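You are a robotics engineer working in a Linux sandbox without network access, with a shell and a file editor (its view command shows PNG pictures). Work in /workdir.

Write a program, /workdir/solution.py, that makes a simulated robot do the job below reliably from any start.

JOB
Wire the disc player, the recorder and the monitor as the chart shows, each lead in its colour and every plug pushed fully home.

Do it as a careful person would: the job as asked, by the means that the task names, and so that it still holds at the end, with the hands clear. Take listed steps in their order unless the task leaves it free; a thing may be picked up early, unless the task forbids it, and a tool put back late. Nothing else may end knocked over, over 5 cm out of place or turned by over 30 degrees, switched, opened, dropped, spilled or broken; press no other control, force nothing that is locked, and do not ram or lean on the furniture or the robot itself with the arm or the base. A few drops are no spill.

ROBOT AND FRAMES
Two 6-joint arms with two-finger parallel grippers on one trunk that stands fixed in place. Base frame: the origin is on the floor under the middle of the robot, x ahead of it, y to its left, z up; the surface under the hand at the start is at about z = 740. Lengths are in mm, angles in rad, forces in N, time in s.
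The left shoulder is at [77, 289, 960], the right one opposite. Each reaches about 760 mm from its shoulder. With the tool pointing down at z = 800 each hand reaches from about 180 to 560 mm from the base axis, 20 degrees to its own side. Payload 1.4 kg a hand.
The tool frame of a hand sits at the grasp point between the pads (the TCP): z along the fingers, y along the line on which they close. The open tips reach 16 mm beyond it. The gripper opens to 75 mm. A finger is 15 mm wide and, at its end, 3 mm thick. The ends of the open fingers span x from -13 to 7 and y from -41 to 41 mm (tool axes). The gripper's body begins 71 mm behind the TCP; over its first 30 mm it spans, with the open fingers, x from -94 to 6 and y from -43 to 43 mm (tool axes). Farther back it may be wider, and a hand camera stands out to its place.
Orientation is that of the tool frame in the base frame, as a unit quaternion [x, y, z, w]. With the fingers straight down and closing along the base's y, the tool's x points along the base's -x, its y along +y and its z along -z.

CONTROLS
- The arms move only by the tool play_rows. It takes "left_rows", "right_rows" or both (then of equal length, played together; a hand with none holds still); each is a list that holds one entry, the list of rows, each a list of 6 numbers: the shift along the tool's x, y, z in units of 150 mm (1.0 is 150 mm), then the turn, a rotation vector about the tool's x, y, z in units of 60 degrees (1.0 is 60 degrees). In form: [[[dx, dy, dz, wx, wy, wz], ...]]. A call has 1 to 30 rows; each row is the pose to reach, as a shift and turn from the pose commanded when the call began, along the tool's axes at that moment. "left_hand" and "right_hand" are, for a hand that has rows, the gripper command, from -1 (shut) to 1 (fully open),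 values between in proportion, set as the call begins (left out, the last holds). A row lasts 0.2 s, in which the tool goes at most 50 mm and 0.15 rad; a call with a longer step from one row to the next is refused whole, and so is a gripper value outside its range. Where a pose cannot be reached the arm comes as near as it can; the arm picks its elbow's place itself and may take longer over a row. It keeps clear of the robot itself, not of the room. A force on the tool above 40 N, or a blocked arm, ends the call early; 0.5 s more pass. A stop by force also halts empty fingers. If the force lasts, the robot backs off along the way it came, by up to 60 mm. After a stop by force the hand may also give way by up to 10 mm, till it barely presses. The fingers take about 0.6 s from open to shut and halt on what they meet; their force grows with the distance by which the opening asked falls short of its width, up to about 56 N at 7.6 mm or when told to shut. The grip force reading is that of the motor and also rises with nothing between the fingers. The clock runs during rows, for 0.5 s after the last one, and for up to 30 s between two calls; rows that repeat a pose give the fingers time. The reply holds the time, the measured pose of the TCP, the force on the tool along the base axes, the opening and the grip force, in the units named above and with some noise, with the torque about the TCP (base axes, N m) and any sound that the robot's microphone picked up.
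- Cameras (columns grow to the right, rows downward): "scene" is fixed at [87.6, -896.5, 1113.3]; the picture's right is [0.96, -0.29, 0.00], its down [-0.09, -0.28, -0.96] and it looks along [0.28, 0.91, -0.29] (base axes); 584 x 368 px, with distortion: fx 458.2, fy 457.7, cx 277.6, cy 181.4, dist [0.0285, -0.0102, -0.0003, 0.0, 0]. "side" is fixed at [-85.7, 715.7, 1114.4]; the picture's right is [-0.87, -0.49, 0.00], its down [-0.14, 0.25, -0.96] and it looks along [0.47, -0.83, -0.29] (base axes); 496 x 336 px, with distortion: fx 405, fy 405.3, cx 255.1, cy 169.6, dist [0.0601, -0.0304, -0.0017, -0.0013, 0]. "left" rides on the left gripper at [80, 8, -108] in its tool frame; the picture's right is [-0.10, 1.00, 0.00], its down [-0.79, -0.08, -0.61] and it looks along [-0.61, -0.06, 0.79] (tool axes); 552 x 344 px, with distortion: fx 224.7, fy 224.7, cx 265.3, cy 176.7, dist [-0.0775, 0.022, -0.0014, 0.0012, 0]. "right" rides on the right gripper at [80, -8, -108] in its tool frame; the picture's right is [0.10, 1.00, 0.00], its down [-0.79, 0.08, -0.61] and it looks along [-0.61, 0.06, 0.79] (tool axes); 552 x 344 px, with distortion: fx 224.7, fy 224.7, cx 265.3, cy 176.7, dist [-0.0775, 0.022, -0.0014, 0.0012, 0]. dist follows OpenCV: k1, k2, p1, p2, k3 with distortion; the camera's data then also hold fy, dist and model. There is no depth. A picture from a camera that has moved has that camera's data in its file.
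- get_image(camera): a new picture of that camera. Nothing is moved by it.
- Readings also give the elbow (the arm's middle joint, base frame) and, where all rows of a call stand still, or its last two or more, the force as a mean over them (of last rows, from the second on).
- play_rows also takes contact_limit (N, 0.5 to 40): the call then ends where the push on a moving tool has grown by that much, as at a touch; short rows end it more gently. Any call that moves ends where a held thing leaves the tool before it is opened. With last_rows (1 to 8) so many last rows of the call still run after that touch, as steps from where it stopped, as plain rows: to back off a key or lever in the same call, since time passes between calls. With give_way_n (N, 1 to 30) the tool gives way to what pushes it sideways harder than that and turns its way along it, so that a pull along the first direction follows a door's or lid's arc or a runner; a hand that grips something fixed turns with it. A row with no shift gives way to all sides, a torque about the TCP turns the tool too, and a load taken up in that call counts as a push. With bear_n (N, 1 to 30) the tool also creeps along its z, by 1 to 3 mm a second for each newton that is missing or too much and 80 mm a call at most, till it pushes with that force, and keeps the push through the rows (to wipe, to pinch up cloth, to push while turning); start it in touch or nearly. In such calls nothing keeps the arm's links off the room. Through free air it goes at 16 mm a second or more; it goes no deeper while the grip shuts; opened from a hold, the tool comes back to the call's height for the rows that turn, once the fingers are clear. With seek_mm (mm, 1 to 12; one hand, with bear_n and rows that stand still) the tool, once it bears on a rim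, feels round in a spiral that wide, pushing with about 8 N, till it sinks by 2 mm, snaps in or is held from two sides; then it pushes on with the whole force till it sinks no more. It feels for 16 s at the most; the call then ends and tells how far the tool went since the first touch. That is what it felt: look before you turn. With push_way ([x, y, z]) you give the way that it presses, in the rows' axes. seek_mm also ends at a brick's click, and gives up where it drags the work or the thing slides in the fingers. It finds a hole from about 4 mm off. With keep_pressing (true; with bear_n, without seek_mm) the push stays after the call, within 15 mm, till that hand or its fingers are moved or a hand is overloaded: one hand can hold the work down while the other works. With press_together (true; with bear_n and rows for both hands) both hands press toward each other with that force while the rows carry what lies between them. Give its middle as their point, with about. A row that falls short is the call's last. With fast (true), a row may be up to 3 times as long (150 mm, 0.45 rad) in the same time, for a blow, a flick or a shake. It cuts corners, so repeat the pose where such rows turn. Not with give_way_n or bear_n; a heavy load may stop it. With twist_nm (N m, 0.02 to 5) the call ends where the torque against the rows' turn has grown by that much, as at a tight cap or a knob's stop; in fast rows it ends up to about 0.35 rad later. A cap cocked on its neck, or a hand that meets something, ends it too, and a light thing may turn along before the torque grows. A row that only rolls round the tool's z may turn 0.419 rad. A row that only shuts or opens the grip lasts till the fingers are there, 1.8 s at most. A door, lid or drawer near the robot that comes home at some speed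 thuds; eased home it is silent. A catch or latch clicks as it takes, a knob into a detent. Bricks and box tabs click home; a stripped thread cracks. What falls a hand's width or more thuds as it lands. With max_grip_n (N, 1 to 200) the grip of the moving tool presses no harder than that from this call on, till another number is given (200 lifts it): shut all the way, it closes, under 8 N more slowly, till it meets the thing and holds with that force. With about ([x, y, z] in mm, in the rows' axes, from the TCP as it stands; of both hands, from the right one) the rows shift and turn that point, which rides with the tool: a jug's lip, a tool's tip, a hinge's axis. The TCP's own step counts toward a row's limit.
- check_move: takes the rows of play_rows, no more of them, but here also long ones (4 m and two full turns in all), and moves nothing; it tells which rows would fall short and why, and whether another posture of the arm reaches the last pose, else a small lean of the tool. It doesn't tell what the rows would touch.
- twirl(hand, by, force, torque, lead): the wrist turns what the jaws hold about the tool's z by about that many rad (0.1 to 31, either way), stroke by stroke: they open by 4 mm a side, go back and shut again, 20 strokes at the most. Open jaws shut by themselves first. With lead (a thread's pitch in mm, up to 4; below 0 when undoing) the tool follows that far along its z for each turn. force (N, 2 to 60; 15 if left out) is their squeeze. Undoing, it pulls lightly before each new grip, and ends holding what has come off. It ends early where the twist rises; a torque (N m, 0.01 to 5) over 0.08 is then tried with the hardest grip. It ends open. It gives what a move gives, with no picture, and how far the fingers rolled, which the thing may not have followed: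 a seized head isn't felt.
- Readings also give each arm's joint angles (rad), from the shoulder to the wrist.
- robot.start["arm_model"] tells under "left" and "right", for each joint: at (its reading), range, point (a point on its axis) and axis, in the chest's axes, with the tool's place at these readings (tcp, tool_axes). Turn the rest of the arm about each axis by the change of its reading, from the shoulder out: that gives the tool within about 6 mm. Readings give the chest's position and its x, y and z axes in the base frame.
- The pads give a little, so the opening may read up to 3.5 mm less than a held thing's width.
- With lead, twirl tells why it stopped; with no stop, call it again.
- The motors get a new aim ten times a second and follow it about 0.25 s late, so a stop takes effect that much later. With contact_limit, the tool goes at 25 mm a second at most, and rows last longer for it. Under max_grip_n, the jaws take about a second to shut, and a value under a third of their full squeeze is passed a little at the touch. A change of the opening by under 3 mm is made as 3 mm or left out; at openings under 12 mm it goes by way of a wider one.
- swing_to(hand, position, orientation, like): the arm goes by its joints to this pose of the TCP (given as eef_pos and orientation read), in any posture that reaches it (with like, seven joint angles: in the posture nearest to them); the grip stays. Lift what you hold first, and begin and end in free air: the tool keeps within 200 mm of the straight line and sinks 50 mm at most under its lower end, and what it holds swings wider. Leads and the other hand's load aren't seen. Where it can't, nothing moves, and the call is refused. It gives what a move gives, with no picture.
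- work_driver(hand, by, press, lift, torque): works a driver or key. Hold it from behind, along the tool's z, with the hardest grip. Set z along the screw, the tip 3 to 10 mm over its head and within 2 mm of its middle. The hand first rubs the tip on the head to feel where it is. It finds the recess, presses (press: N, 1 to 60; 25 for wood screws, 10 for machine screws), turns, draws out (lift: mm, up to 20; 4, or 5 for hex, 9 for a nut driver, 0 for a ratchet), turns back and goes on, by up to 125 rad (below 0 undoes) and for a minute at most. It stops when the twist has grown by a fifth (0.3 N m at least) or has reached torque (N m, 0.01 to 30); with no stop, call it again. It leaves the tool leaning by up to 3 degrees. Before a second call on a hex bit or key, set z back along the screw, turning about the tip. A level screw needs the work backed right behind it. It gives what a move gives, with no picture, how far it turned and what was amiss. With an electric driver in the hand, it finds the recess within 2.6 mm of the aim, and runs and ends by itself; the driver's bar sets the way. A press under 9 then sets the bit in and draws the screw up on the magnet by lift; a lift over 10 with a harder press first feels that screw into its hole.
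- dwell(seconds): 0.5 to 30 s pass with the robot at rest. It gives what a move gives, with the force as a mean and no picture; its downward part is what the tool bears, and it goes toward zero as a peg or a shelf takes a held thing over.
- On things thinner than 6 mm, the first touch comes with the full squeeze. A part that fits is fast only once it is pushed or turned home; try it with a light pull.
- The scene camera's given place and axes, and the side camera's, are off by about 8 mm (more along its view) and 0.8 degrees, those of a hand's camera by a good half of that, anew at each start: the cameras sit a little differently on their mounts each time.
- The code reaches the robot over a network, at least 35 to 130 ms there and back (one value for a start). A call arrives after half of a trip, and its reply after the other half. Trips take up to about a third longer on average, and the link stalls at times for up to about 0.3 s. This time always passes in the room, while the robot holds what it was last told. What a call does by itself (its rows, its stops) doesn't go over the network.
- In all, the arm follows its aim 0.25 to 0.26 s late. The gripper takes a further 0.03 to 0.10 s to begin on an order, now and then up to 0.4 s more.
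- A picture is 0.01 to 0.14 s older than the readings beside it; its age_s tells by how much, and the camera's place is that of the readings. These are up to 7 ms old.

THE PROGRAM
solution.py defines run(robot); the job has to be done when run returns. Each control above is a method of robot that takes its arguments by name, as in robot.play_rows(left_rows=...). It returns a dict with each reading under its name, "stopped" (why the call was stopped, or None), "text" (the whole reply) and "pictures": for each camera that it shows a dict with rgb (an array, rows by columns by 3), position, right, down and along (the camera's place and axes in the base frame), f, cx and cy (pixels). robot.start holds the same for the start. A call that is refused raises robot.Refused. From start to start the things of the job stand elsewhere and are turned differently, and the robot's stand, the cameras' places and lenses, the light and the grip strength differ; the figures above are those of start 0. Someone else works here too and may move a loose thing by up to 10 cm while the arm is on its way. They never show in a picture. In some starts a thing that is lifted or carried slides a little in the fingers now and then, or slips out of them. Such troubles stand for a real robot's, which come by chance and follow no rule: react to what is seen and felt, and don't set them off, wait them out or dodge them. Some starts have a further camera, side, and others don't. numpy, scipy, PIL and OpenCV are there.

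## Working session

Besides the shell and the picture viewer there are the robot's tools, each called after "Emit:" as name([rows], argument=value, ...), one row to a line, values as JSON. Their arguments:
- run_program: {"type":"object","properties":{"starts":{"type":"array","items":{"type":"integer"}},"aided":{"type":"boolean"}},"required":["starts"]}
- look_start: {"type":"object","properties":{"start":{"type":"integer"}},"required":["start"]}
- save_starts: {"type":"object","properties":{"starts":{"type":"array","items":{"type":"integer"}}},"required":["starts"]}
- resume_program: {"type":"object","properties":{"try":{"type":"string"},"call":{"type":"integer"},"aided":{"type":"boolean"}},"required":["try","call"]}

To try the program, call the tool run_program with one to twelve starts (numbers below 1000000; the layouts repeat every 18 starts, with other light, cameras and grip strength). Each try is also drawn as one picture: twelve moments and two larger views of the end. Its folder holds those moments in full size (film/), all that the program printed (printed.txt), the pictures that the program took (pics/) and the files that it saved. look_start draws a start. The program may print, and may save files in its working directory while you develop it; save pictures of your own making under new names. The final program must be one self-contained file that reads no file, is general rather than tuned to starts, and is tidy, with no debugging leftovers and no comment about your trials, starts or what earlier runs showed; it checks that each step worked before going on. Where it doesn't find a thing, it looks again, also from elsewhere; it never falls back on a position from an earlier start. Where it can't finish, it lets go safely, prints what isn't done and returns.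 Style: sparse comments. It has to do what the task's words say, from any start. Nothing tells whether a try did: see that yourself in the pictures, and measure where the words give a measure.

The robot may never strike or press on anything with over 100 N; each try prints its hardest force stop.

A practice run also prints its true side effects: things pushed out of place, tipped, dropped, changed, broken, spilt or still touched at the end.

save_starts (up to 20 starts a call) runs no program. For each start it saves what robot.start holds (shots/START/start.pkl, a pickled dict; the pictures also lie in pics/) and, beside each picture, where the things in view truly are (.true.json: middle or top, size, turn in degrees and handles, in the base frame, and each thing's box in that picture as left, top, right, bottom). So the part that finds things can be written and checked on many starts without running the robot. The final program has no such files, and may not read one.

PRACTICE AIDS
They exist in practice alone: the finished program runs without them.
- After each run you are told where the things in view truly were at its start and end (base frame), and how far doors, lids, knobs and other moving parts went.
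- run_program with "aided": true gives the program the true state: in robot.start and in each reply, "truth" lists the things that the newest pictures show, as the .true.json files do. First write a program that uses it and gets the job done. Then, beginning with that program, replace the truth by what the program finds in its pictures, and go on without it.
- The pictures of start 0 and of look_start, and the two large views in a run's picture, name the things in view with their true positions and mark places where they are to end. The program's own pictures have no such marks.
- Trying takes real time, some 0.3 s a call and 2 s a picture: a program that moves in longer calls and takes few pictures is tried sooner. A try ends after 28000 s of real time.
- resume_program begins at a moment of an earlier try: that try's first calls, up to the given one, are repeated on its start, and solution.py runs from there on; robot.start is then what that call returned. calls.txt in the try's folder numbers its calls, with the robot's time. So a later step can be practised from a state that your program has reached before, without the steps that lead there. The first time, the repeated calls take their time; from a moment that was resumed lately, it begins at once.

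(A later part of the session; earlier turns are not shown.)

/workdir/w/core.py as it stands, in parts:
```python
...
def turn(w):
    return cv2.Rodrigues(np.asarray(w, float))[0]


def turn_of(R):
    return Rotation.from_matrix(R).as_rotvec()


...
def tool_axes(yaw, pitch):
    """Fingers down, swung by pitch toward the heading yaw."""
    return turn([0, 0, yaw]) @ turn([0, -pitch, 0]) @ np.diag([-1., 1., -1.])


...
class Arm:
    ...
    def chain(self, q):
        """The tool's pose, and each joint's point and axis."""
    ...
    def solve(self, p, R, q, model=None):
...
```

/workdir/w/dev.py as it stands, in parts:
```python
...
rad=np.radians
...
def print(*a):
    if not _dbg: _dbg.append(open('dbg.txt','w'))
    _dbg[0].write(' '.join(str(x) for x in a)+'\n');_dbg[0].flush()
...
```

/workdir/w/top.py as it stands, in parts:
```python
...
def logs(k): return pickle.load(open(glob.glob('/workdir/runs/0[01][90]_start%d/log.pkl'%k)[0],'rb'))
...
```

```bash
cd /workdir; cat w/t3.py w/top.py w/show.py w/ortho.py w/mont.py; ls runs; ls runs/008_start0; cat runs/008_start0/dbg.txt | head -80
```

```text
import sys;sys.path.insert(0,'/workdir/w')
from top import *
from multiprocessing import Pool
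np.set_printoptions(precision=1,suppress=True,linewidth=200)
def one(k):
    L=logs(k);T={}
    for l in L:
        for t in l['truth']:
            if 'plug' in t['name']: T[tuple(t['centre'])]=t
    rows=[]
    for i,l in enumerate(L):
        w=World();w.x=l['x'].copy();w.x[:9]=np.where(np.repeat([abs(l['x'][0]-520)+abs(l['x'][2])>1e-9,True,abs(l['x'][6]-520)>1e-9],3),l['x'][:9],L[-1]['x'][:9]);v=view_of(l)
        for f in lying_plugs(v,w):
            best=None
            for t in T.values():
                if t['name']!=f[0]+' plug': continue
                yaw=np.radians(t['yaw']+90)
                if np.cos(yaw)<0: yaw+=np.pi
                c=np.array(t['centre'])-ahead(yaw)*(TIP[f[0]]-(26 if f[0]=='black' else 28))
                if best is None or np.linalg.norm(c-f[1])<np.linalg.norm(best[0]): best=(f[1]-c,(np.degrees(f[2]-yaw)+180)%360-180)
            rows.append((k,i,f[0],f[1],*best,f[3],f[4],np.linalg.norm(f[1]-v.p),v.p[2]-746))
    return rows,len(T)
if __name__=='__main__':
    R=Pool(2).map(one,range(18));pickle.dump(R,open('/workdir/w/det.pkl','wb'))
    for k,(rows,n) in enumerate(R):
        s='%d truth %d '%(k,n)
        for i in range(8):
            g=[r[4] for r in rows if r[1]==i and np.linalg.norm(r[4])<40]
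            s+=' %d:%s'%(len(g),np.median(g,0)[:2].round() if g else '')
        print(s)
        for r in rows:
            if np.linalg.norm(r[4])>=40 and not(r[2]=='white' and n<12 and r[3][1]<40 and r[7]>.8): print('     FP',r[1:4],'q %.2f s %.2f r %.0f h %.0f'%r[6:])
    A=[r for rows,n in R for r in rows if np.linalg.norm(r[4])<40]
    for lo,hi in((0,1.5),(1.5,2),(2,2.5),(2.5,3),(3,4.1)):
        e=np.array([r[5] for r in A if lo<=r[8]/r[9]<hi]);f=abs(e)>90
        print(lo,hi,len(e),'flips',f.sum(),'rms',e[~f].std(),'max',abs(e[~f]).max())
    for r in A:
        if abs(r[5])>25 and r[8]/r[9]<2.5: print(r[:3],r[3],r[4],'%.0f q %.2f s %.2f r %.0f h %.0f'%r[5:])
import sys;sys.path.insert(0,'/workdir/w')
from plugs import *
from ortho import *
import glob
def logs(k): return pickle.load(open(glob.glob('/workdir/runs/0[01][90]_start%d/log.pkl'%k)[0],'rb'))
def mosaic(L,s=.62,views=None):
    Y,Xx=np.meshgrid(np.arange(620,-600,-1/s),np.arange(640,150,-1/s));X=np.stack([Xx,Y,0*Y+744],-1)
    best=np.zeros(Y.shape);im=np.zeros(Y.shape+(3,))
    for l in L:
        v=view_of(l);c,f=v.sample(X);D=X-v.p;r=np.linalg.norm(D,axis=-1);w=f*(f>.99)*(-D[...,2]/r)/r*((D@v.R[:,2])/r>.55)
        im[w>best]=c[w>best];best=np.maximum(best,w)
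    return np.clip(im[...,::-1]*1.3,0,255).astype(np.uint8).copy()
if __name__=='__main__':
  for n,ks in enumerate((range(0,10),range(10,18))):
    out=[]
    for k in ks:
        L=logs(k);im=mosaic([L[i] for i in(2,3,6,7)],.72);w=World();w.x=L[-1]['x']
        for d in range(3):
            for lab,(u,col) in PANELS[d].sockets.items():
                p=w.socket(d,lab)[0];cv2.circle(im,(int((620-p[1])*.72),int((640-p[0])*.72)),5,INK[col][::-1],-1)
        cv2.putText(im,str(k),(5,20),0,.7,(0,255,0),2);out.append(im)
    mont(out,2,'/workdir/w/%s.png'%'ab'[n])
import sys;sys.path.insert(0,'/workdir/w')
from ortho import *
def show(run,sel,cols=3,crop=None,scale=2,out='/workdir/w/a.png',gain=1.25):
    L=pickle.load(open('/workdir/runs/%s/log.pkl'%run,'rb'));ims=[]
    for i,l in enumerate(L):
        if not sel(i,l): continue
        im=l['pic']['rgb'][::-1,::-1,::-1]
        if crop: im=im[crop[1]:crop[3],crop[0]:crop[2]]
        im=cv2.resize(np.clip(im*gain,0,255).astype(np.uint8),None,fx=scale,fy=scale,interpolation=cv2.INTER_CUBIC)
        cv2.putText(im,'%d %s %s'%(i,l['side'][0],l['tag']),(4,16),0,.55,(0,255,0),1);ims.append(im)
    mont(ims,cols,out)
import sys;sys.path.insert(0,'/workdir/w')
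from core import *
import pickle
from mont import mont
def view_of(l):
    v=View(l['pic']);v.p,v.R=l['pose'];v.free=finger_mask(v,l['mount'],l['width']);return v
def patch(v,c,yaw,z,L=45,W=16,s=8):
    a=ahead(yaw);b=np.cross(UP,a)
    U,V=np.meshgrid(np.arange(-L,L,1/s),np.arange(W,-W,-1/s))
    X=np.array([c[0],c[1],z])+U[...,None]*a+V[...,None]*b
    im=cv2.remap(v.rgb,v.pixels(X).astype(np.float32),None,cv2.INTER_CUBIC)
    im=np.clip(im*1.3,0,255).astype(np.uint8)[...,::-1].copy()
    for u in range(-40,41,10):
        cv2.line(im,(int((u+L)*s),0),(int((u+L)*s),12),(0,255,0),1);cv2.putText(im,str(u),(int((u+L)*s)-8,26),0,.4,(0,255,0))
    return im
if __name__=='__main__':
    L=pickle.load(open('/workdir/runs/005_start0/log.pkl','rb'))
    T=[t for t in L[0]['truth'] if 'plug' in t['name']]
    out=[]
    for i,k in((7,0),(7,1),(6,5),(5,2),(13,3),(13,6),(13,7),(5,7),(2,0),(2,1),(4,6),(4,2)):
        out.append(patch(view_of(L[i]),T[k]['centre'],np.radians(T[k]['yaw']+90),746.5))
    mont(out,2,'/workdir/w/a.png')
    v=view_of(L[1]);U,V=np.meshgrid(np.arange(-40,340,.25),np.arange(50,-50,-.25))
    x=L[-1]['x'];im=v.sample(on_panel((*x[3:6],x[9]),U,V))[0]
    v=view_of(L[3]);im2=v.sample(on_panel((*L[3]['x'][3:6],L[3]['x'][9]),U,V))[0]
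    v=view_of(L[12]);im3=v.sample(on_panel((*L[12]['x'][3:6],L[12]['x'][9]),U,V))[0]
    cv2.imwrite('/workdir/w/b.png',np.vstack([im,im2,im3])[...,::-1]*1.6)
import cv2, numpy as np, sys
def mont(files, cols, out, size=None, scale=1):
    ims=[]
    for f in files:
        im=cv2.imread(f) if isinstance(f,str) else f
        if im is None: im=np.zeros((100,100,3),np.uint8)
        if scale!=1: im=cv2.resize(im,None,fx=scale,fy=scale,interpolation=cv2.INTER_CUBIC)
        ims.append(im)
    H=max(i.shape[0] for i in ims); W=max(i.shape[1] for i in ims)
    rows=(len(ims)+cols-1)//cols
    M=np.zeros((rows*H,cols*W,3),np.uint8)
    for k,i in enumerate(ims):
        M[k//cols*H:k//cols*H+i.shape[0],k%cols*W:k%cols*W+i.shape[1]]=i
    cv2.imwrite(out,M)
if __name__=='__main__':
    mont(sys.argv[4:],int(sys.argv[2]),sys.argv[1],scale=float(sys.argv[3]))
002_start0
003_start0
004_start0
005_start0
006_start0
007_start0
008_start0
009_start1
009_start10
009_start11
009_start12
009_start2
009_start3
009_start4
009_start5
009_start6
009_start7
009_start8
009_start9
010_start0
010_start13
010_start14
010_start15
010_start16
010_start17
calls.txt
film
film.png
log.pkl
pics
printed.txt
solution.pycat: runs/008_start0/dbg.txt: No such file or directory
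```

View /workdir/start0/pics/000_scene.png

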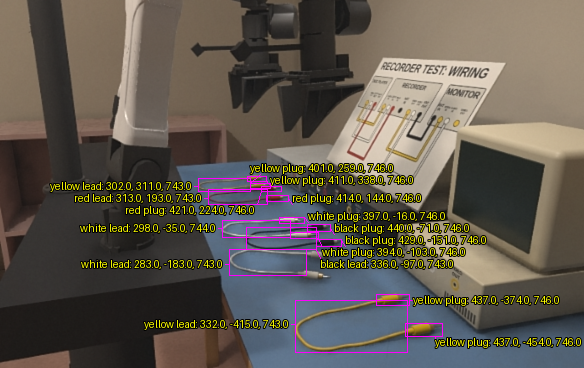

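```bash
cd /workdir; cat runs/007_start0/solution.py; echo ------; cat runs/008_start0/solution.py; echo -----; cut -c1-260 runs/008_start0/printed.txt | head -70
```

```text
import sys
sys.path.insert(0,'/workdir/w')
from dev import *
def run(robot):
    c=Cell(robot);L,R=c.arms['left'],c.arms['right'];W=c.world
    try:
        c.move(R,[290,-380,950],tool_axes(0,0))
        for p,yaw,pitch,o in[([320,40,870],0,25,75),([330,230,860],10,25,0)]:
            c.move(L,p,tool_axes(rad(yaw),rad(pitch)),o,rest=2);v=c.look(L,search=True)
        c.move(R,[320,-100,870],tool_axes(0,rad(25)),rest=2);c.look(R,search=True)
        c.move(R,[400,20,830],tool_axes(rad(50),rad(35)),rest=2);c.look(R,search=True)
        c.move(R,[425,140,785],tool_axes(rad(85),rad(38)),rest=2);c.look(R)
        a=L;PITCH=rad(28);G=grip_point(PITCH);c.G=G
        P=[f for f in lying_plugs(v,W,['yellow'])];P.sort(key=lambda f:f[1][1]);_,cen,yaw,_,_=P[0];print(P)
        for h in(35,14):
            c.goto(a,G,cen+UP*h,tool_axes(yaw,PITCH),28,rest=2);v=c.look(a,'pre')
            P=lying_plugs(v,W,['yellow'],cen,30);print(P);_,cen,yaw,_,_=P[0]
        c.look(R,'side')
        for h in(3,1,-1,-3):
            c.goto(a,G,cen+UP*h,tool_axes(yaw,PITCH),28,rest=2,step=8);v=c.look(a,'down%d'%h);print(c.force(a))
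        print(lying_plugs(v,W,['yellow'],cen,30));c.look(R,'side')
        a.send([a.order]*4,0);v=c.look(a,'shut');print(c.truth_plugs('yellow',cen));c.look(R,'side')
        p,Rt=W.tool(a);print('plug in hand',(cen-p)@Rt,G);c.held=(cen-p)@Rt;c.axis=Rt.T@unit(np.cross(Rt[:,1],UP))
        c.goto(a,c.held,cen+UP*38-ahead(yaw)*10,tool_axes(yaw,PITCH),rest=2);v=c.look(a,'lifted');print(c.truth_plugs('yellow',cen));c.look(R,'side')
        T=c.held+c.axis*31
        for gap in(40,30):
            s,d=W.socket(0,'VIDEO OUT')
            c.goto(a,T,s-d*gap,tool_axes(W.place(0)[2],PITCH),rest=2,step=15);v=c.look(a,'gap%d'%gap);print(c.truth_plugs('yellow',s))
        c.look(R,'side');c.snap('gap30')
        Rt=tool_axes(W.place(0)[2],PITCH)
        q0=c.path(a,s-d*28-Rt@T,Rt,step=50)[-1];q1=c.path(a,s-d*4-Rt@T,Rt,step=50)[-1];lead=np.sign(q1-q0)*a.slack(q0);print('dq/step',(q1-q0)/24*1000,'slack',a.slack(q0)*1000)
        for k in range(25):
            q=q0+(q1-q0)*k/24;a.send([q+lead]*2)
            p,R1=W.tool(a);print(k,'lead',(a.order-a.q)*1000,'tip',p+R1@T-s)
        c.look(a,'end');c.look(R,'side');c.snap('gap4')
    finally:
        c.save()
------
import sys
sys.path.insert(0,'/workdir/w')
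from dev import *
def run(robot):
    c=resume(robot,'007_start0','gap4');L,R=c.arms['left'],c.arms['right'];W=c.world;a=L
    try:
        T=c.held+c.axis*31;Rt=tool_axes(W.place(0)[2],rad(28));s,d=W.socket(0,'VIDEO OUT');n=np.cross(UP,d)
        B=np.array([d,n,UP])
        lead=np.array([-7.5,20,-24,17,-9,-8.5])/1000
        def tip():
            p,R1=W.tool(a);return B@(p+R1@T-s),np.degrees(B@turn_of(R1@Rt.T))
        print(tip())
        depth=-6
        for F in(0,0,0,0,1,2,3,4,5,6,7,8,9,10,11,12,13,14,15):
            depth=tip()[0][0]+2
            q=c.path(a,s+d*depth-Rt@T,Rt,step=50)[-1]
            load=a.jacobian(q,T)[:3].T@d*F/1000/STIFFNESS
            a.send([q+lead+load]*3)
            v=c.look(a,'F%d'%F);print('F',F,*tip(),c.force(a),c.truth_plugs('yellow',s),'dq',(a.q-q)*1000,'panel',W.place(0)[0])
            if F%3==0: c.look(R,'side')
            if tip()[0][0]>23: break
        a.send([a.q]*3);c.look(a,'relaxed');print(*tip())
        a.send([a.order]*4,28);c.look(a,'open');print(*tip(),c.truth_plugs('yellow',s))
        c.goto(a,T,s-d*45+UP*25,Rt,rest=2);c.look(a,'back');c.look(R,'side')
    finally:
        c.save()
-----
(array([-7.01, -0.8 , -0.58]), array([-0.11,  0.41, -0.32]))
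look left F0 7 [True, True, True] jump [-0.2  -0.05 -0.12] [-0.06  0.03 -0.02] 0.10s
F 0 [-4.59 -1.    0.65] [-0.14  0.32 -0.32] [-5.18 -0.66  0.82] [([446.0, 288.0, 786.0], 5.0, 89)] dq [ 0.28  1.95 -9.66 12.37 -3.63 -3.61] panel 479.1126116793718
look right side 9 [True, True, True] jump [ 0.36  0.18 -0.18] [ 0.01 -0.06 -0.1 ] 0.06s
look left F0 7 [True, True, True] jump [ 0.12  0.06 -0.1 ] [-0.01  0.01  0.  ] 0.10s
F 0 [-2.34 -1.37  1.06] [-0.16  0.3  -0.3 ] [-5.05 -0.7   0.85] [([448.0, 288.0, 786.0], 5.0, 90)] dq [ 1.25 -0.56 -8.53 13.42 -4.74 -2.09] panel 479.103626699979
look right side 9 [True, True, True] jump [ 0.05  0.1  -0.02] [ 0.   -0.03 -0.02] 0.06s
look left F0 7 [True, True, True] jump [-0.26 -0.19  0.07] [-0.03  0.01 -0.02] 0.09s
F 0 [-1.22 -1.19 -0.43] [-0.13  0.58 -0.28] [-5.67 -0.52  0.74] [([449.0, 288.0, 785.0], 5.0, 89)] dq [ 0.59  3.74 -8.96 14.52 -4.98 -2.27] panel 478.94135152954635
look right side 9 [True, True, True] jump [-0.02  0.04 -0.06] [-0.01 -0.01  0.  ] 0.05s
look left F0 7 [True, True, True] jump [ 0.13  0.08 -0.01] [-0.    0.01  0.01] 0.10s
F 0 [-1.24 -1.   -0.71] [-0.06  0.97 -0.27] [-6.   -0.68  0.55] [([449.0, 288.0, 785.0], 5.0, 89)] dq [  1.2    2.43 -10.33  23.99  -4.65  -1.67] panel 478.9568588215943
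look right side 9 [True, True, True] jump [ 0.01  0.05 -0.05] [-0.01 -0.02  0.01] 0.06s
look left F1 7 [True, True, True] jump [-0.2   0.04 -0.24] [ 0.01  0.05 -0.02] 0.09s
F 1 [-1.   -0.9  -0.71] [-0.04  1.02 -0.27] [-6.36 -1.22  1.41] [([449.0, 288.0, 785.0], 5.0, 89)] dq [  0.41   4.06 -13.56  26.08  -4.87  -1.81] panel 479.0094560480829
look left F2 8 [True, True, True] jump [-0.23  0.13 -0.28] [ 0.02  0.03 -0.02] 0.09s
F 2 [1.3  0.84 0.23] [ 0.01  0.66 -0.14] [-6.76 -0.29  0.93] [([451.0, 290.0, 786.0], 5.0, 89)] dq [ -3.57   4.33 -16.03  22.93  -3.68  -4.21] panel 479.17013465700904
look left F3 8 [True, True, True] jump [-0.3  -0.13 -0.02] [-0.02  0.01  0.01] 0.06s
F 3 [2.57 0.97 0.16] [ 0.04  0.58 -0.13] [-8.71 -0.59  0.9 ] [([453.0, 290.0, 786.0], 5.0, 89)] dq [-3.63  1.49 -9.73 17.37 -2.84 -4.95] panel 479.0926959626778
look right side 9 [True, True, True] jump [-0.08  0.01  0.02] [-0.01 -0.01  0.  ] 0.04s
look left F4 8 [True, True, True] jump [-0.42 -0.02 -0.22] [ 0.    0.05 -0.02] 0.10s
F 4 [3.38 0.96 0.09] [ 0.08  0.61 -0.2 ] [-9.89 -0.69  0.89] [([453.0, 290.0, 786.0], 5.0, 89)] dq [-3.12  0.8  -7.96 17.13 -2.86 -5.58] panel 479.079662578205
look left F5 8 [True, True, True] jump [-0.35 -0.07 -0.17] [-0.    0.04 -0.02] 0.09s
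F 5 [3.52 1.05 0.09] [ 0.08  0.58 -0.18] [-10.63  -0.84   0.34] [([454.0, 290.0, 786.0], 5.0, 89)] dq [-3.04 -1.68 -4.2  14.97 -2.32 -5.16] panel 479.0333726128683
look left F6 8 [True, True, True] jump [-0.3  -0.04 -0.05] [-0.01  0.04 -0.02] 0.10s
F 6 [5.3  1.34 0.01] [ 0.07  0.48 -0.14] [-11.23  -0.35  -0.07] [([455.0, 291.0, 785.0], 5.0, 89)] dq [-4.18  2.64 -9.09 13.75 -2.42 -5.52] panel 478.9840489848611
look right side 9 [True, True, True] jump [-0.07  0.05  0.03] [-0.01  0.   -0.  ] 0.06s
look left F7 8 [True, True, True] jump [-0.15  0.08 -0.08] [-0.02  0.03 -0.  ] 0.10s
F 7 [ 6.71  1.37 -0.03] [ 0.06  0.38 -0.15] [-12.85  -0.66   0.3 ] [([457.0, 291.0, 785.0], 5.0, 89)] dq [-3.73  0.53 -4.69  9.94 -2.31 -5.88] panel 479.0247329672584
look left F8 8 [True, True, True] jump [-0.31  0.04 -0.25] [-0.01  0.06 -0.03] 0.10s
F 8 [ 6.95  1.57 -0.02] [ 0.03  0.35 -0.16] [-13.45  -1.24   0.39] [([457.0, 291.0, 785.0], 5.0, 89)] dq [-4.2  -3.46  1.48  6.78 -3.46 -5.9 ] panel 479.0794631885642
look left F9 8 [True, True, True] jump [-0.21  0.03 -0.13] [-0.04  0.05  0.01] 0.10s
F 9 [ 7.05  1.71 -0.02] [ 0.04  0.34 -0.18] [-14.59  -1.16   0.3 ] [([457.0, 291.0, 785.0], 5.0, 89)] dq [-3.7  -4.16  2.65  5.76 -2.22 -6.99] panel 479.0389002288548
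look right side 9 [True, True, True] jump [-0.09  0.13  0.18] [ 0.02 -0.   -0.01] 0.06s
look left F10 8 [True, True, True] jump [-0.25  0.06 -0.25] [-0.01  0.06 -0.01] 0.07s
F 10 [ 7.37  1.76 -0.03] [ 0.03  0.31 -0.16] [-15.09  -0.66   0.39] [([457.0, 291.0, 785.0], 5.0, 89)] dq [-4.55 -3.57  2.15  5.41 -3.01 -6.35] panel 479.0347768360593
look left F11 8 [True, True, True] jump [-0.34 -0.28 -0.05] [-0.03  0.04 -0.04] 0.16s
F 11 [ 7.76  1.79 -0.13] [ 0.02  0.31 -0.19] [-16.71  -0.47   0.11] [([458.0, 291.0, 785.0], 5.0, 89)] dq [-6.32 -2.49  1.51  5.17 -3.93 -7.72] panel 479.0433482263956
look left F12 8 [True, True, True] jump [-0.17  0.03  0.02] [-0.01  0.03 -0.  ] 0.20s
F 12 [ 8.4   1.77 -0.16] [ 0.01  0.28 -0.2 ] [-19.15  -1.14   0.55] [([458.0, 291.0, 785.0], 5.0, 89)] dq [-5.4  -2.01  1.68  4.02 -3.99 -7.62] panel 479.05807029396357
look right side 9 [True, True, True] jump [-0.1   0.04  0.04] [-0.01  0.01 -0.  ] 0.09s
look left F13 8 [True, True, True] jump [-0.3   0.12 -0.32] [-0.01  0.05 -0.03] 0.16s
F 13 [ 8.67  1.93 -0.14] [ 0.02  0.24 -0.18] [-20.54  -1.41   1.17] [([459.0, 291.0, 785.0], 5.0, 89)] dq [-4.57 -4.12  3.94  3.28 -3.62 -6.61] panel 479.08308609284757
look left F14 8 [True, True, True] jump [-0.22  0.03 -0.25] [-0.01  0.04 -0.01] 0.16s
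F 14 [ 8.91  1.93 -0.15] [ 0.01  0.23 -0.2 ] [-21.01  -1.25   0.69] [([459.0, 291.0, 785.0], 5.0, 89)] dq [-5.63 -4.23  4.6   2.5  -4.05 -7.78] panel 479.12410631802317
look left F15 8 [True, True, True] jump [-0.7  -0.11 -0.02] [-0.02  0.05 -0.  ] 0.11s
F 15 [10.71  2.37 -0.15] [-0.01  0.13 -0.1 ] [-21.71  -1.04  -0.06] [([461.0, 291.0, 785.0], 5.0, 89)] dq [-6.    1.43 -2.23  1.71 -4.3  -8.13] panel 478.7810784626035
look right side 9 [True, True, True] jump [-0.03  0.   -0.  ] [0. 0. 0.] 0.09s
look left relaxed 8 [True, True, True] jump [1.98 0.14 1.59] [-0.01 -0.3   0.21] 0.22s
[9.56 2.49 0.02] [-0.07  0.5   0.12]
look left open 7 [True, True, True] jump [ 0.27  0.05 -0.05] [ 0.03 -0.01 -0.02] 0.09s
[9.95 2.47 0.07] [-0.05  0.47  0.1 ] [([461.0, 291.0, 785.0], 5.0, 89)]
move left [399.05 281.77 820.69] err [-3.45  2.01 -0.88] [-0.11  0.59  0.36] dq [-2.44 -6.77  7.6   9.53  1.55  1.61] lead [ 1.35 -0.55  0.48  0.43  0.88  0.87] 
look left back 6 [True, True, True] jump [ 0.41  0.79 -0.27] [0.21 0.   0.15] 0.08s
look right side 8 [True, True, True] jump [ 0.07 -0.07 -0.22] [-0.03  0.01  0.01] 0.04s
```

```bash
cd /workdir/w; python top.py; python - <<'E'
import pickle,glob
from top import *
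L=logs(0)
for t in L[0]['truth']: print(t)
E
```

```text
{'name': 'yellow lead', 'centre': [302.0, 311.0, 743.0], 'corners': [[251.0, 342.0, 742.0], [245.0, 288.0, 742.0], [375.0, 262.0, 746.0], [385.0, 341.0, 746.0]], 'top_z': 746.0}
{'name': 'yellow plug', 'centre': [411.0, 338.0, 746.0], 'size': [13.0, 13.0, 56.0], 'yaw': -97.0, 'tilt': 90, 'foot_top_z': [740.0, 753.0]}
{'name': 'yellow plug', 'centre': [401.0, 259.0, 746.0], 'size': [13.0, 13.0, 56.0], 'yaw': -97.0, 'tilt': 90, 'foot_top_z': [740.0, 753.0]}
{'name': 'white lead', 'centre': [298.0, -35.0, 744.0], 'corners': [[264.0, 12.0, 742.0], [245.0, -45.0, 745.0], [369.0, -95.0, 746.0], [373.0, -8.0, 746.0]], 'top_z': 746.0}
{'name': 'white plug', 'centre': [397.0, -16.0, 746.0], 'size': [13.0, 13.0, 56.0], 'yaw': -108.0, 'tilt': 90, 'foot_top_z': [740.0, 753.0]}
{'name': 'white plug', 'centre': [394.0, -103.0, 746.0], 'size': [13.0, 13.0, 56.0], 'yaw': -107.0, 'tilt': 90, 'foot_top_z': [739.0, 754.0]}
{'name': 'red lead', 'centre': [313.0, 193.0, 743.0], 'corners': [[258.0, 224.0, 742.0], [261.0, 172.0, 742.0], [388.0, 146.0, 746.0], [395.0, 226.0, 746.0]], 'top_z': 746.0}
{'name': 'red plug', 'centre': [421.0, 224.0, 746.0], 'size': [13.0, 13.0, 56.0], 'yaw': -95.0, 'tilt': 90, 'foot_top_z': [740.0, 753.0]}
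{'name': 'red plug', 'centre': [414.0, 144.0, 746.0], 'size': [13.0, 13.0, 56.0], 'yaw': -95.0, 'tilt': 90, 'foot_top_z': [740.0, 753.0]}
{'name': 'black lead', 'centre': [336.0, -97.0, 743.0], 'corners': [[301.0, -55.0, 742.0], [285.0, -114.0, 742.0], [405.0, -147.0, 746.0], [416.0, -68.0, 746.0]], 'top_z': 746.0}
{'name': 'black plug', 'centre': [440.0, -71.0, 746.0], 'size': [13.0, 13.0, 52.0], 'yaw': -98.0, 'tilt': 90, 'foot_top_z': [740.0, 753.0]}
{'name': 'black plug', 'centre': [429.0, -151.0, 746.0], 'size': [13.0, 13.0, 52.0], 'yaw': -98.0, 'tilt': 90, 'foot_top_z': [740.0, 753.0]}
{'name': 'yellow lead', 'centre': [332.0, -415.0, 743.0], 'corners': [[411.0, -374.0, 746.0], [278.0, -390.0, 742.0], [278.0, -444.0, 742.0], [411.0, -454.0, 746.0]], 'top_z': 746.0}
{'name': 'yellow plug', 'centre': [437.0, -374.0, 746.0], 'size': [13.0, 13.0, 56.0], 'yaw': -90.0, 'tilt': 90, 'foot_top_z': [740.0, 753.0]}
{'name': 'yellow plug', 'centre': [437.0, -454.0, 746.0], 'size': [13.0, 13.0, 56.0], 'yaw': -90.0, 'tilt': 90, 'foot_top_z': [740.0, 753.0]}
{'name': 'white lead', 'centre': [283.0, -183.0, 743.0], 'corners': [[262.0, -133.0, 742.0], [230.0, -184.0, 742.0], [327.0, -257.0, 746.0], [368.0, -188.0, 746.0]], 'top_z': 746.0}
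```

View /workdir/w/a.png

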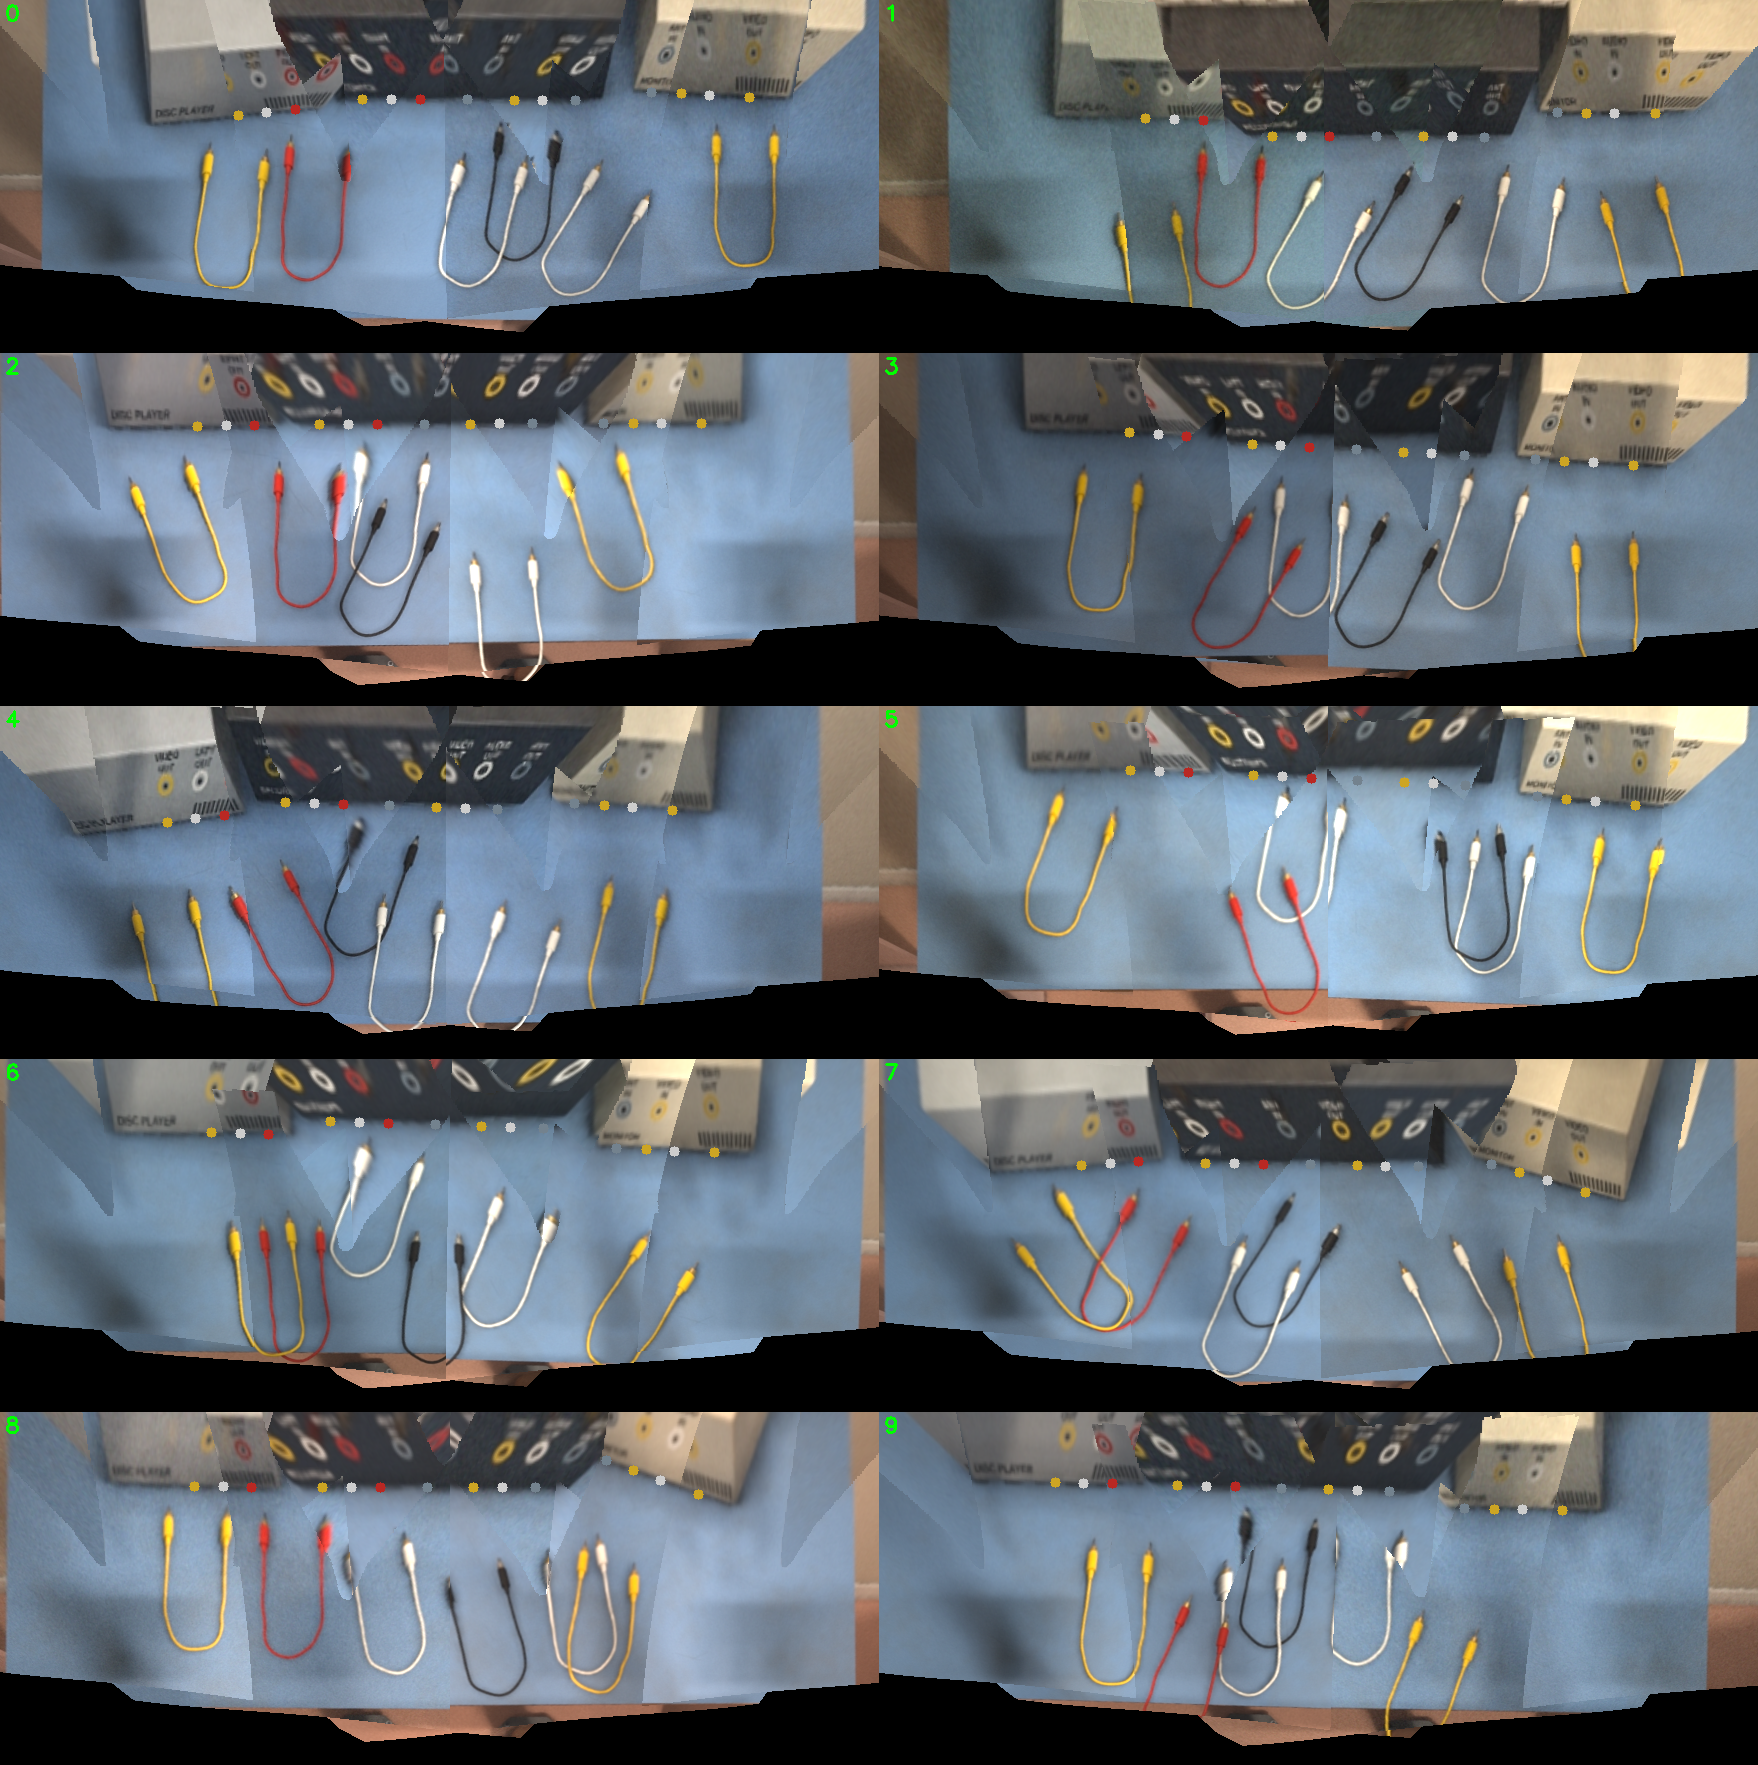

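View /workdir/w/b.png

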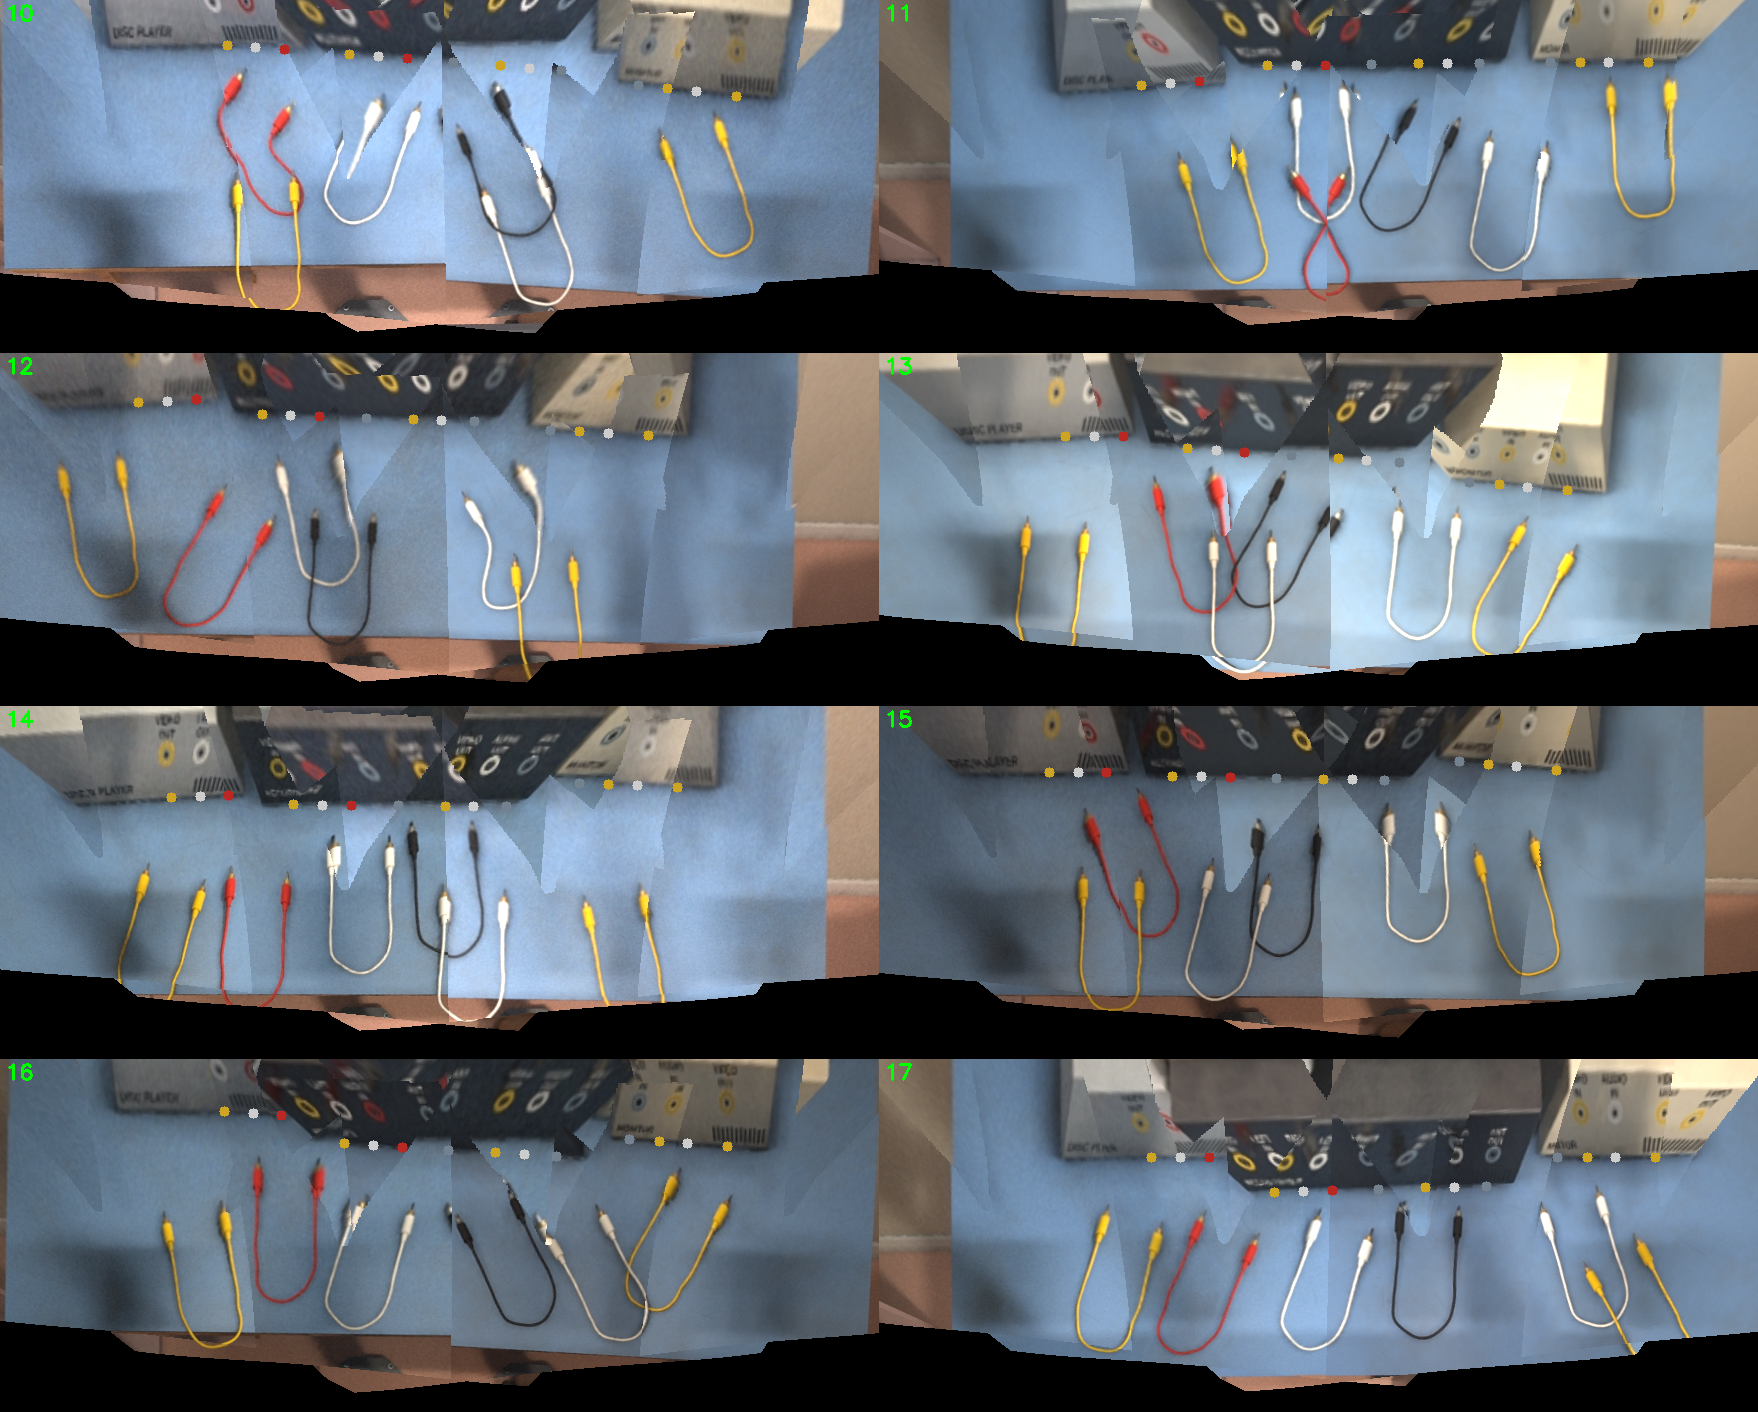

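```bash
cd /workdir/w; ls ../shots | head -30; cat > t4.py <<'E'
from dev import *
from builtins import print
class Rb: pass
r=Rb();r.start=pickle.load(open('/workdir/shots/1/start.pkl','rb'))
for side in('left','right'):
    a=Arm(r,side);print(a.limits.T,a.zero);print(a.points);print(a.axes);print(a.home[0])
a=Arm(r,'left')
def reach(a,p,R):
    q=a.zero.copy();p0,R0=a.home;w=turn_of(R0.T@R)
    for t in(.25,.5,.75,1): q=a.solve(p0+(p-p0)*t,R0@turn(w*t),q)
    p1,R1=a.chain(q)[:2]
    if np.linalg.norm(p1-p)>1: return -9,q
    m=np.minimum(q-a.limits[:,0],a.limits[:,1]-q)
    return m.min(),q
for yaw,pitch in((0,28),(45,28),(-45,28),(90,28),(-90,28),(130,28),(-130,28),(0,0),(90,0),(-90,0)):
    print('yaw',yaw,'pitch',pitch,' y=',list(range(550,-300,-75)))
    for x in (570,500,430,360,290):
        s=''
        for y in range(550,-300,-75):
            m,q=reach(a,np.array([x,y,760.]),tool_axes(rad(yaw),rad(pitch)))
            mm=np.minimum(q-a.limits[:,0],a.limits[:,1]-q)
            s+='    -   ' if m==-9 else '%5.2f/%d '%(m,mm.argmin())
        print(x,s)
E
python t4.py
```

```text
0
1
10
11
12
13
14
15
16
17
2
3
4
5
6
7
8
9
[[-2.58 -1.54  0.03 -1.54  0.03 -2.06]
 [ 3.02  2.06  3.05  1.54  3.11  2.06]] [0.8  0.35 1.36 1.43 1.58 0.78]
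[[  60.   300.1  919.1]
 [  74.   285.8  960. ]
 [ 136.4  221.8 1208.4]
 [ 311.6   42.5 1236.2]
 [ 339.8   13.7 1162.7]
 [ 312.7   41.9 1126.9]]
[[ 0.    0.   -1.  ]
 [ 0.72  0.7   0.  ]
 [ 0.72  0.7   0.  ]
 [ 0.72  0.7   0.  ]
 [ 0.7  -0.72  0.01]
 [-0.01  0.    1.  ]]
[270.7  42.4 995.3]
[[-2.58 -1.54  0.03 -1.54  0.03 -2.06]
 [ 3.02  2.06  3.05  1.54  3.11  2.06]] [0.2  0.14 1.51 1.49 1.57 0.2 ]
[[  60.  -299.9  919.1]
 [  79.6 -295.9  960. ]
 [ 115.  -288.6 1221.5]
 [ 358.9 -238.7 1261.8]
 [ 398.  -230.7 1187.9]
 [ 359.4 -238.4 1152.5]]
[[ 0.    0.    1.  ]
 [-0.2   0.98  0.  ]
 [-0.2   0.98  0.  ]
 [-0.2   0.98  0.  ]
 [-0.98 -0.2  -0.  ]
 [ 0.    0.01 -1.  ]]
[ 315.9 -237.9 1021.3]
yaw 0 pitch 28  y= [550, 475, 400, 325, 250, 175, 100, 25, -50, -125, -200, -275]
570  0.91/1  1.06/1  1.14/1  1.18/1  1.17/1  1.12/1  1.02/1  0.77/2     -       -       -       -   
500  1.16/1  1.28/1  1.22/2  1.15/2  1.17/2  1.26/2  1.25/1  1.11/3  0.86/3     -       -       -   
430  1.25/4  1.03/2  0.88/2  0.81/2  0.83/2  0.92/2  1.10/2  1.23/4  1.04/3  0.72/3     -       -   
360  0.99/2  0.76/2  0.59/2  0.51/2  0.53/2  0.64/2  0.83/2  1.09/2  1.13/3  0.87/3     -       -   
290  0.79/2  0.53/2  0.33/2  0.23/2  0.25/2  0.39/2  0.61/2  0.89/2  1.04/5  0.92/3  0.54/3     -   
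yaw 45 pitch 28  y= [550, 475, 400, 325, 250, 175, 100, 25, -50, -125, -200, -275]
570  0.93/1  1.05/1  1.09/3  1.05/3  0.95/3  0.80/3  0.54/3     -       -       -       -       -   
500  1.19/1  1.28/1  1.26/4  1.20/4  1.14/4  0.97/5  0.80/5  0.55/3     -       -       -       -   
430  1.19/2  1.02/2  0.92/2  0.91/2  0.98/2  0.90/5  0.71/5  0.56/5  0.40/3     -       -       -   
360  0.91/2  0.72/2  0.61/2  0.59/2  0.67/2  0.80/5  0.59/5  0.43/5  0.31/5     -       -       -   
290  0.67/2  0.46/2  0.33/2  0.30/2  0.41/2  0.60/2  0.42/5  0.27/5  0.16/5  0.08/5     -       -   
yaw -45 pitch 28  y= [550, 475, 400, 325, 250, 175, 100, 25, -50, -125, -200, -275]
570     -    0.65/3  0.86/3  0.99/3  1.07/3  1.09/1  1.02/1  0.85/2     -       -       -       -   
500  0.65/3  0.86/5  1.03/5  1.16/4  1.22/4  1.29/4  1.25/1  1.14/1  0.98/1     -       -       -   
430  0.61/5  0.77/5  0.97/5  0.94/2  0.90/2  0.94/2  1.07/2  1.27/2  1.18/1  0.97/1     -       -   
360  0.48/5  0.65/5  0.78/2  0.64/2  0.59/2  0.64/2  0.77/2  0.98/2  1.26/2  1.14/1  0.81/2     -   
290  0.31/5  0.49/5  0.53/2  0.36/2  0.30/2  0.36/2  0.52/2  0.76/2  1.05/2  1.26/1  1.01/1     -   
yaw 90 pitch 28  y= [550, 475, 400, 325, 250, 175, 100, 25, -50, -125, -200, -275]
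570     -    0.52/3  0.51/3  0.41/3  0.23/3     -       -       -       -       -       -       -   
500  0.86/3  0.82/5  0.64/5  0.45/5  0.26/5  0.09/5 -0.06/5     -       -       -       -       -   
430  1.06/5  0.88/5  0.67/5  0.44/5  0.22/5  0.02/5 -0.14/5 -0.28/5     -       -       -       -   
360  1.04/2  0.89/2  0.71/5  0.43/5  0.16/5 -0.07/5 -0.25/5 -0.38/5 -0.48/5     -       -       -   
290  0.77/2  0.60/2  0.52/2  0.42/5  0.07/5 -0.19/5 -0.38/5 -0.51/5 -0.60/5     -       -       -   
yaw -90 pitch 28  y= [550, 475, 400, 325, 250, 175, 100, 25, -50, -125, -200, -275]
570     -       -       -    0.31/3  0.45/3  0.52/3  0.50/3     -       -       -       -       -   
500     -   -0.02/5  0.14/5  0.32/5  0.52/5  0.71/5  0.87/3  0.84/3  0.70/3     -       -       -   
430 -0.24/5 -0.09/5  0.09/5  0.29/5  0.52/5  0.75/5  0.95/5  1.09/3  1.01/3  0.83/3     -       -   
360 -0.34/5 -0.19/5  0.00/5  0.25/5  0.53/5  0.80/5  0.94/2  1.11/2  1.20/4  1.08/3  0.69/2     -   
290 -0.47/5 -0.32/5 -0.11/5  0.18/5  0.52/2  0.53/2  0.65/2  0.84/2  1.11/2  1.24/1  1.00/1     -   
yaw 130 pitch 28  y= [550, 475, 400, 325, 250, 175, 100, 25, -50, -125, -200, -275]
570     -       -       -       -       -       -       -       -       -       -       -       -   
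500  0.19/3  0.05/5 -0.12/5 -0.28/5 -0.44/5 -0.59/5     -       -       -       -       -       -   
430  0.27/5  0.10/5 -0.09/5 -0.28/5 -0.47/5 -0.63/5 -0.77/5 -0.89/5     -       -       -       -   
360  0.37/5  0.17/5 -0.05/5 -0.29/5 -0.51/5 -0.70/5 -0.85/5 -0.98/5 -1.07/5     -       -       -   
290  0.50/5  0.28/5  0.01/5 -0.29/5 -0.57/5 -0.79/5 -0.96/5 -1.08/5 -1.18/5     -       -       -   
yaw -130 pitch 28  y= [550, 475, 400, 325, 250, 175, 100, 25, -50, -125, -200, -275]
570     -       -       -       -       -       -       -       -       -       -       -       -   
500     -       -   -0.54/5 -0.39/5 -0.23/5 -0.06/5  0.10/5  0.06/3     -       -       -       -   
430 -0.85/5 -0.73/5 -0.58/5 -0.41/5 -0.22/5 -0.03/5  0.16/5  0.33/5  0.43/3     -       -       -   
360 -0.94/5 -0.81/5 -0.64/5 -0.44/5 -0.21/5  0.03/5  0.24/5  0.43/5  0.58/5  0.57/3     -       -   
290 -1.05/5 -0.91/5 -0.72/5 -0.48/5 -0.19/5  0.11/5  0.36/5  0.56/5  0.71/5  0.82/5  0.56/3     -   
yaw 0 pitch 0  y= [550, 475, 400, 325, 250, 175, 100, 25, -50, -125, -200, -275]
570     -       -       -       -       -       -       -       -       -       -       -       -   
500     -    0.41/3  0.53/3  0.57/3  0.56/3  0.50/3  0.34/3     -       -       -       -       -   
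430  0.58/3  0.71/3  0.78/3  0.82/3  0.81/3  0.76/3  0.67/3  0.51/3     -       -       -       -   
360  0.79/3  0.90/3  0.96/3  0.99/3  0.99/3  0.94/3  0.86/3  0.74/3  0.54/3     -       -       -   
290  0.93/3  0.95/2  0.79/2  0.72/2  0.73/2  0.84/2  1.01/3  0.89/3  0.73/3  0.47/3     -       -   
yaw 90 pitch 0  y= [550, 475, 400, 325, 250, 175, 100, 25, -50, -125, -200, -275]
570     -       -    0.27/3  0.41/3  0.44/3  0.33/5  0.19/5     -       -       -       -       -   
500  0.28/3  0.54/3  0.66/3  0.64/5  0.47/5  0.31/5  0.15/5  0.01/5     -       -       -       -   
430  0.62/3  0.77/3  0.86/5  0.67/5  0.47/5  0.27/5  0.09/5 -0.07/5 -0.20/5 -0.31/5     -       -   
360  0.80/3  0.93/3  0.94/5  0.71/5  0.47/5  0.22/5  0.01/5 -0.17/5 -0.31/5 -0.42/5     -       -   
290  0.93/3  0.91/2  0.70/2  0.57/2  0.46/5  0.15/5 -0.11/5 -0.30/5 -0.44/5 -0.54/5 -0.62/5     -   
yaw -90 pitch 0  y= [550, 475, 400, 325, 250, 175, 100, 25, -50, -125, -200, -275]
570     -    0.24/5  0.38/5  0.44/3  0.38/3     -       -       -       -       -       -       -   
500  0.05/5  0.20/5  0.36/5  0.53/5  0.70/5  0.63/3  0.48/3     -       -       -       -       -   
430 -0.02/5  0.15/5  0.34/5  0.54/5  0.74/5  0.84/3  0.73/3  0.56/3     -       -       -       -   
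360 -0.11/5  0.08/5  0.30/5  0.55/5  0.79/5  1.00/3  0.89/3  0.75/3  0.52/3     -       -       -   
290 -0.24/5 -0.03/5  0.25/5  0.53/2  0.60/2  0.77/2  1.00/2  0.88/3  0.68/3  0.35/3     -       -   
```

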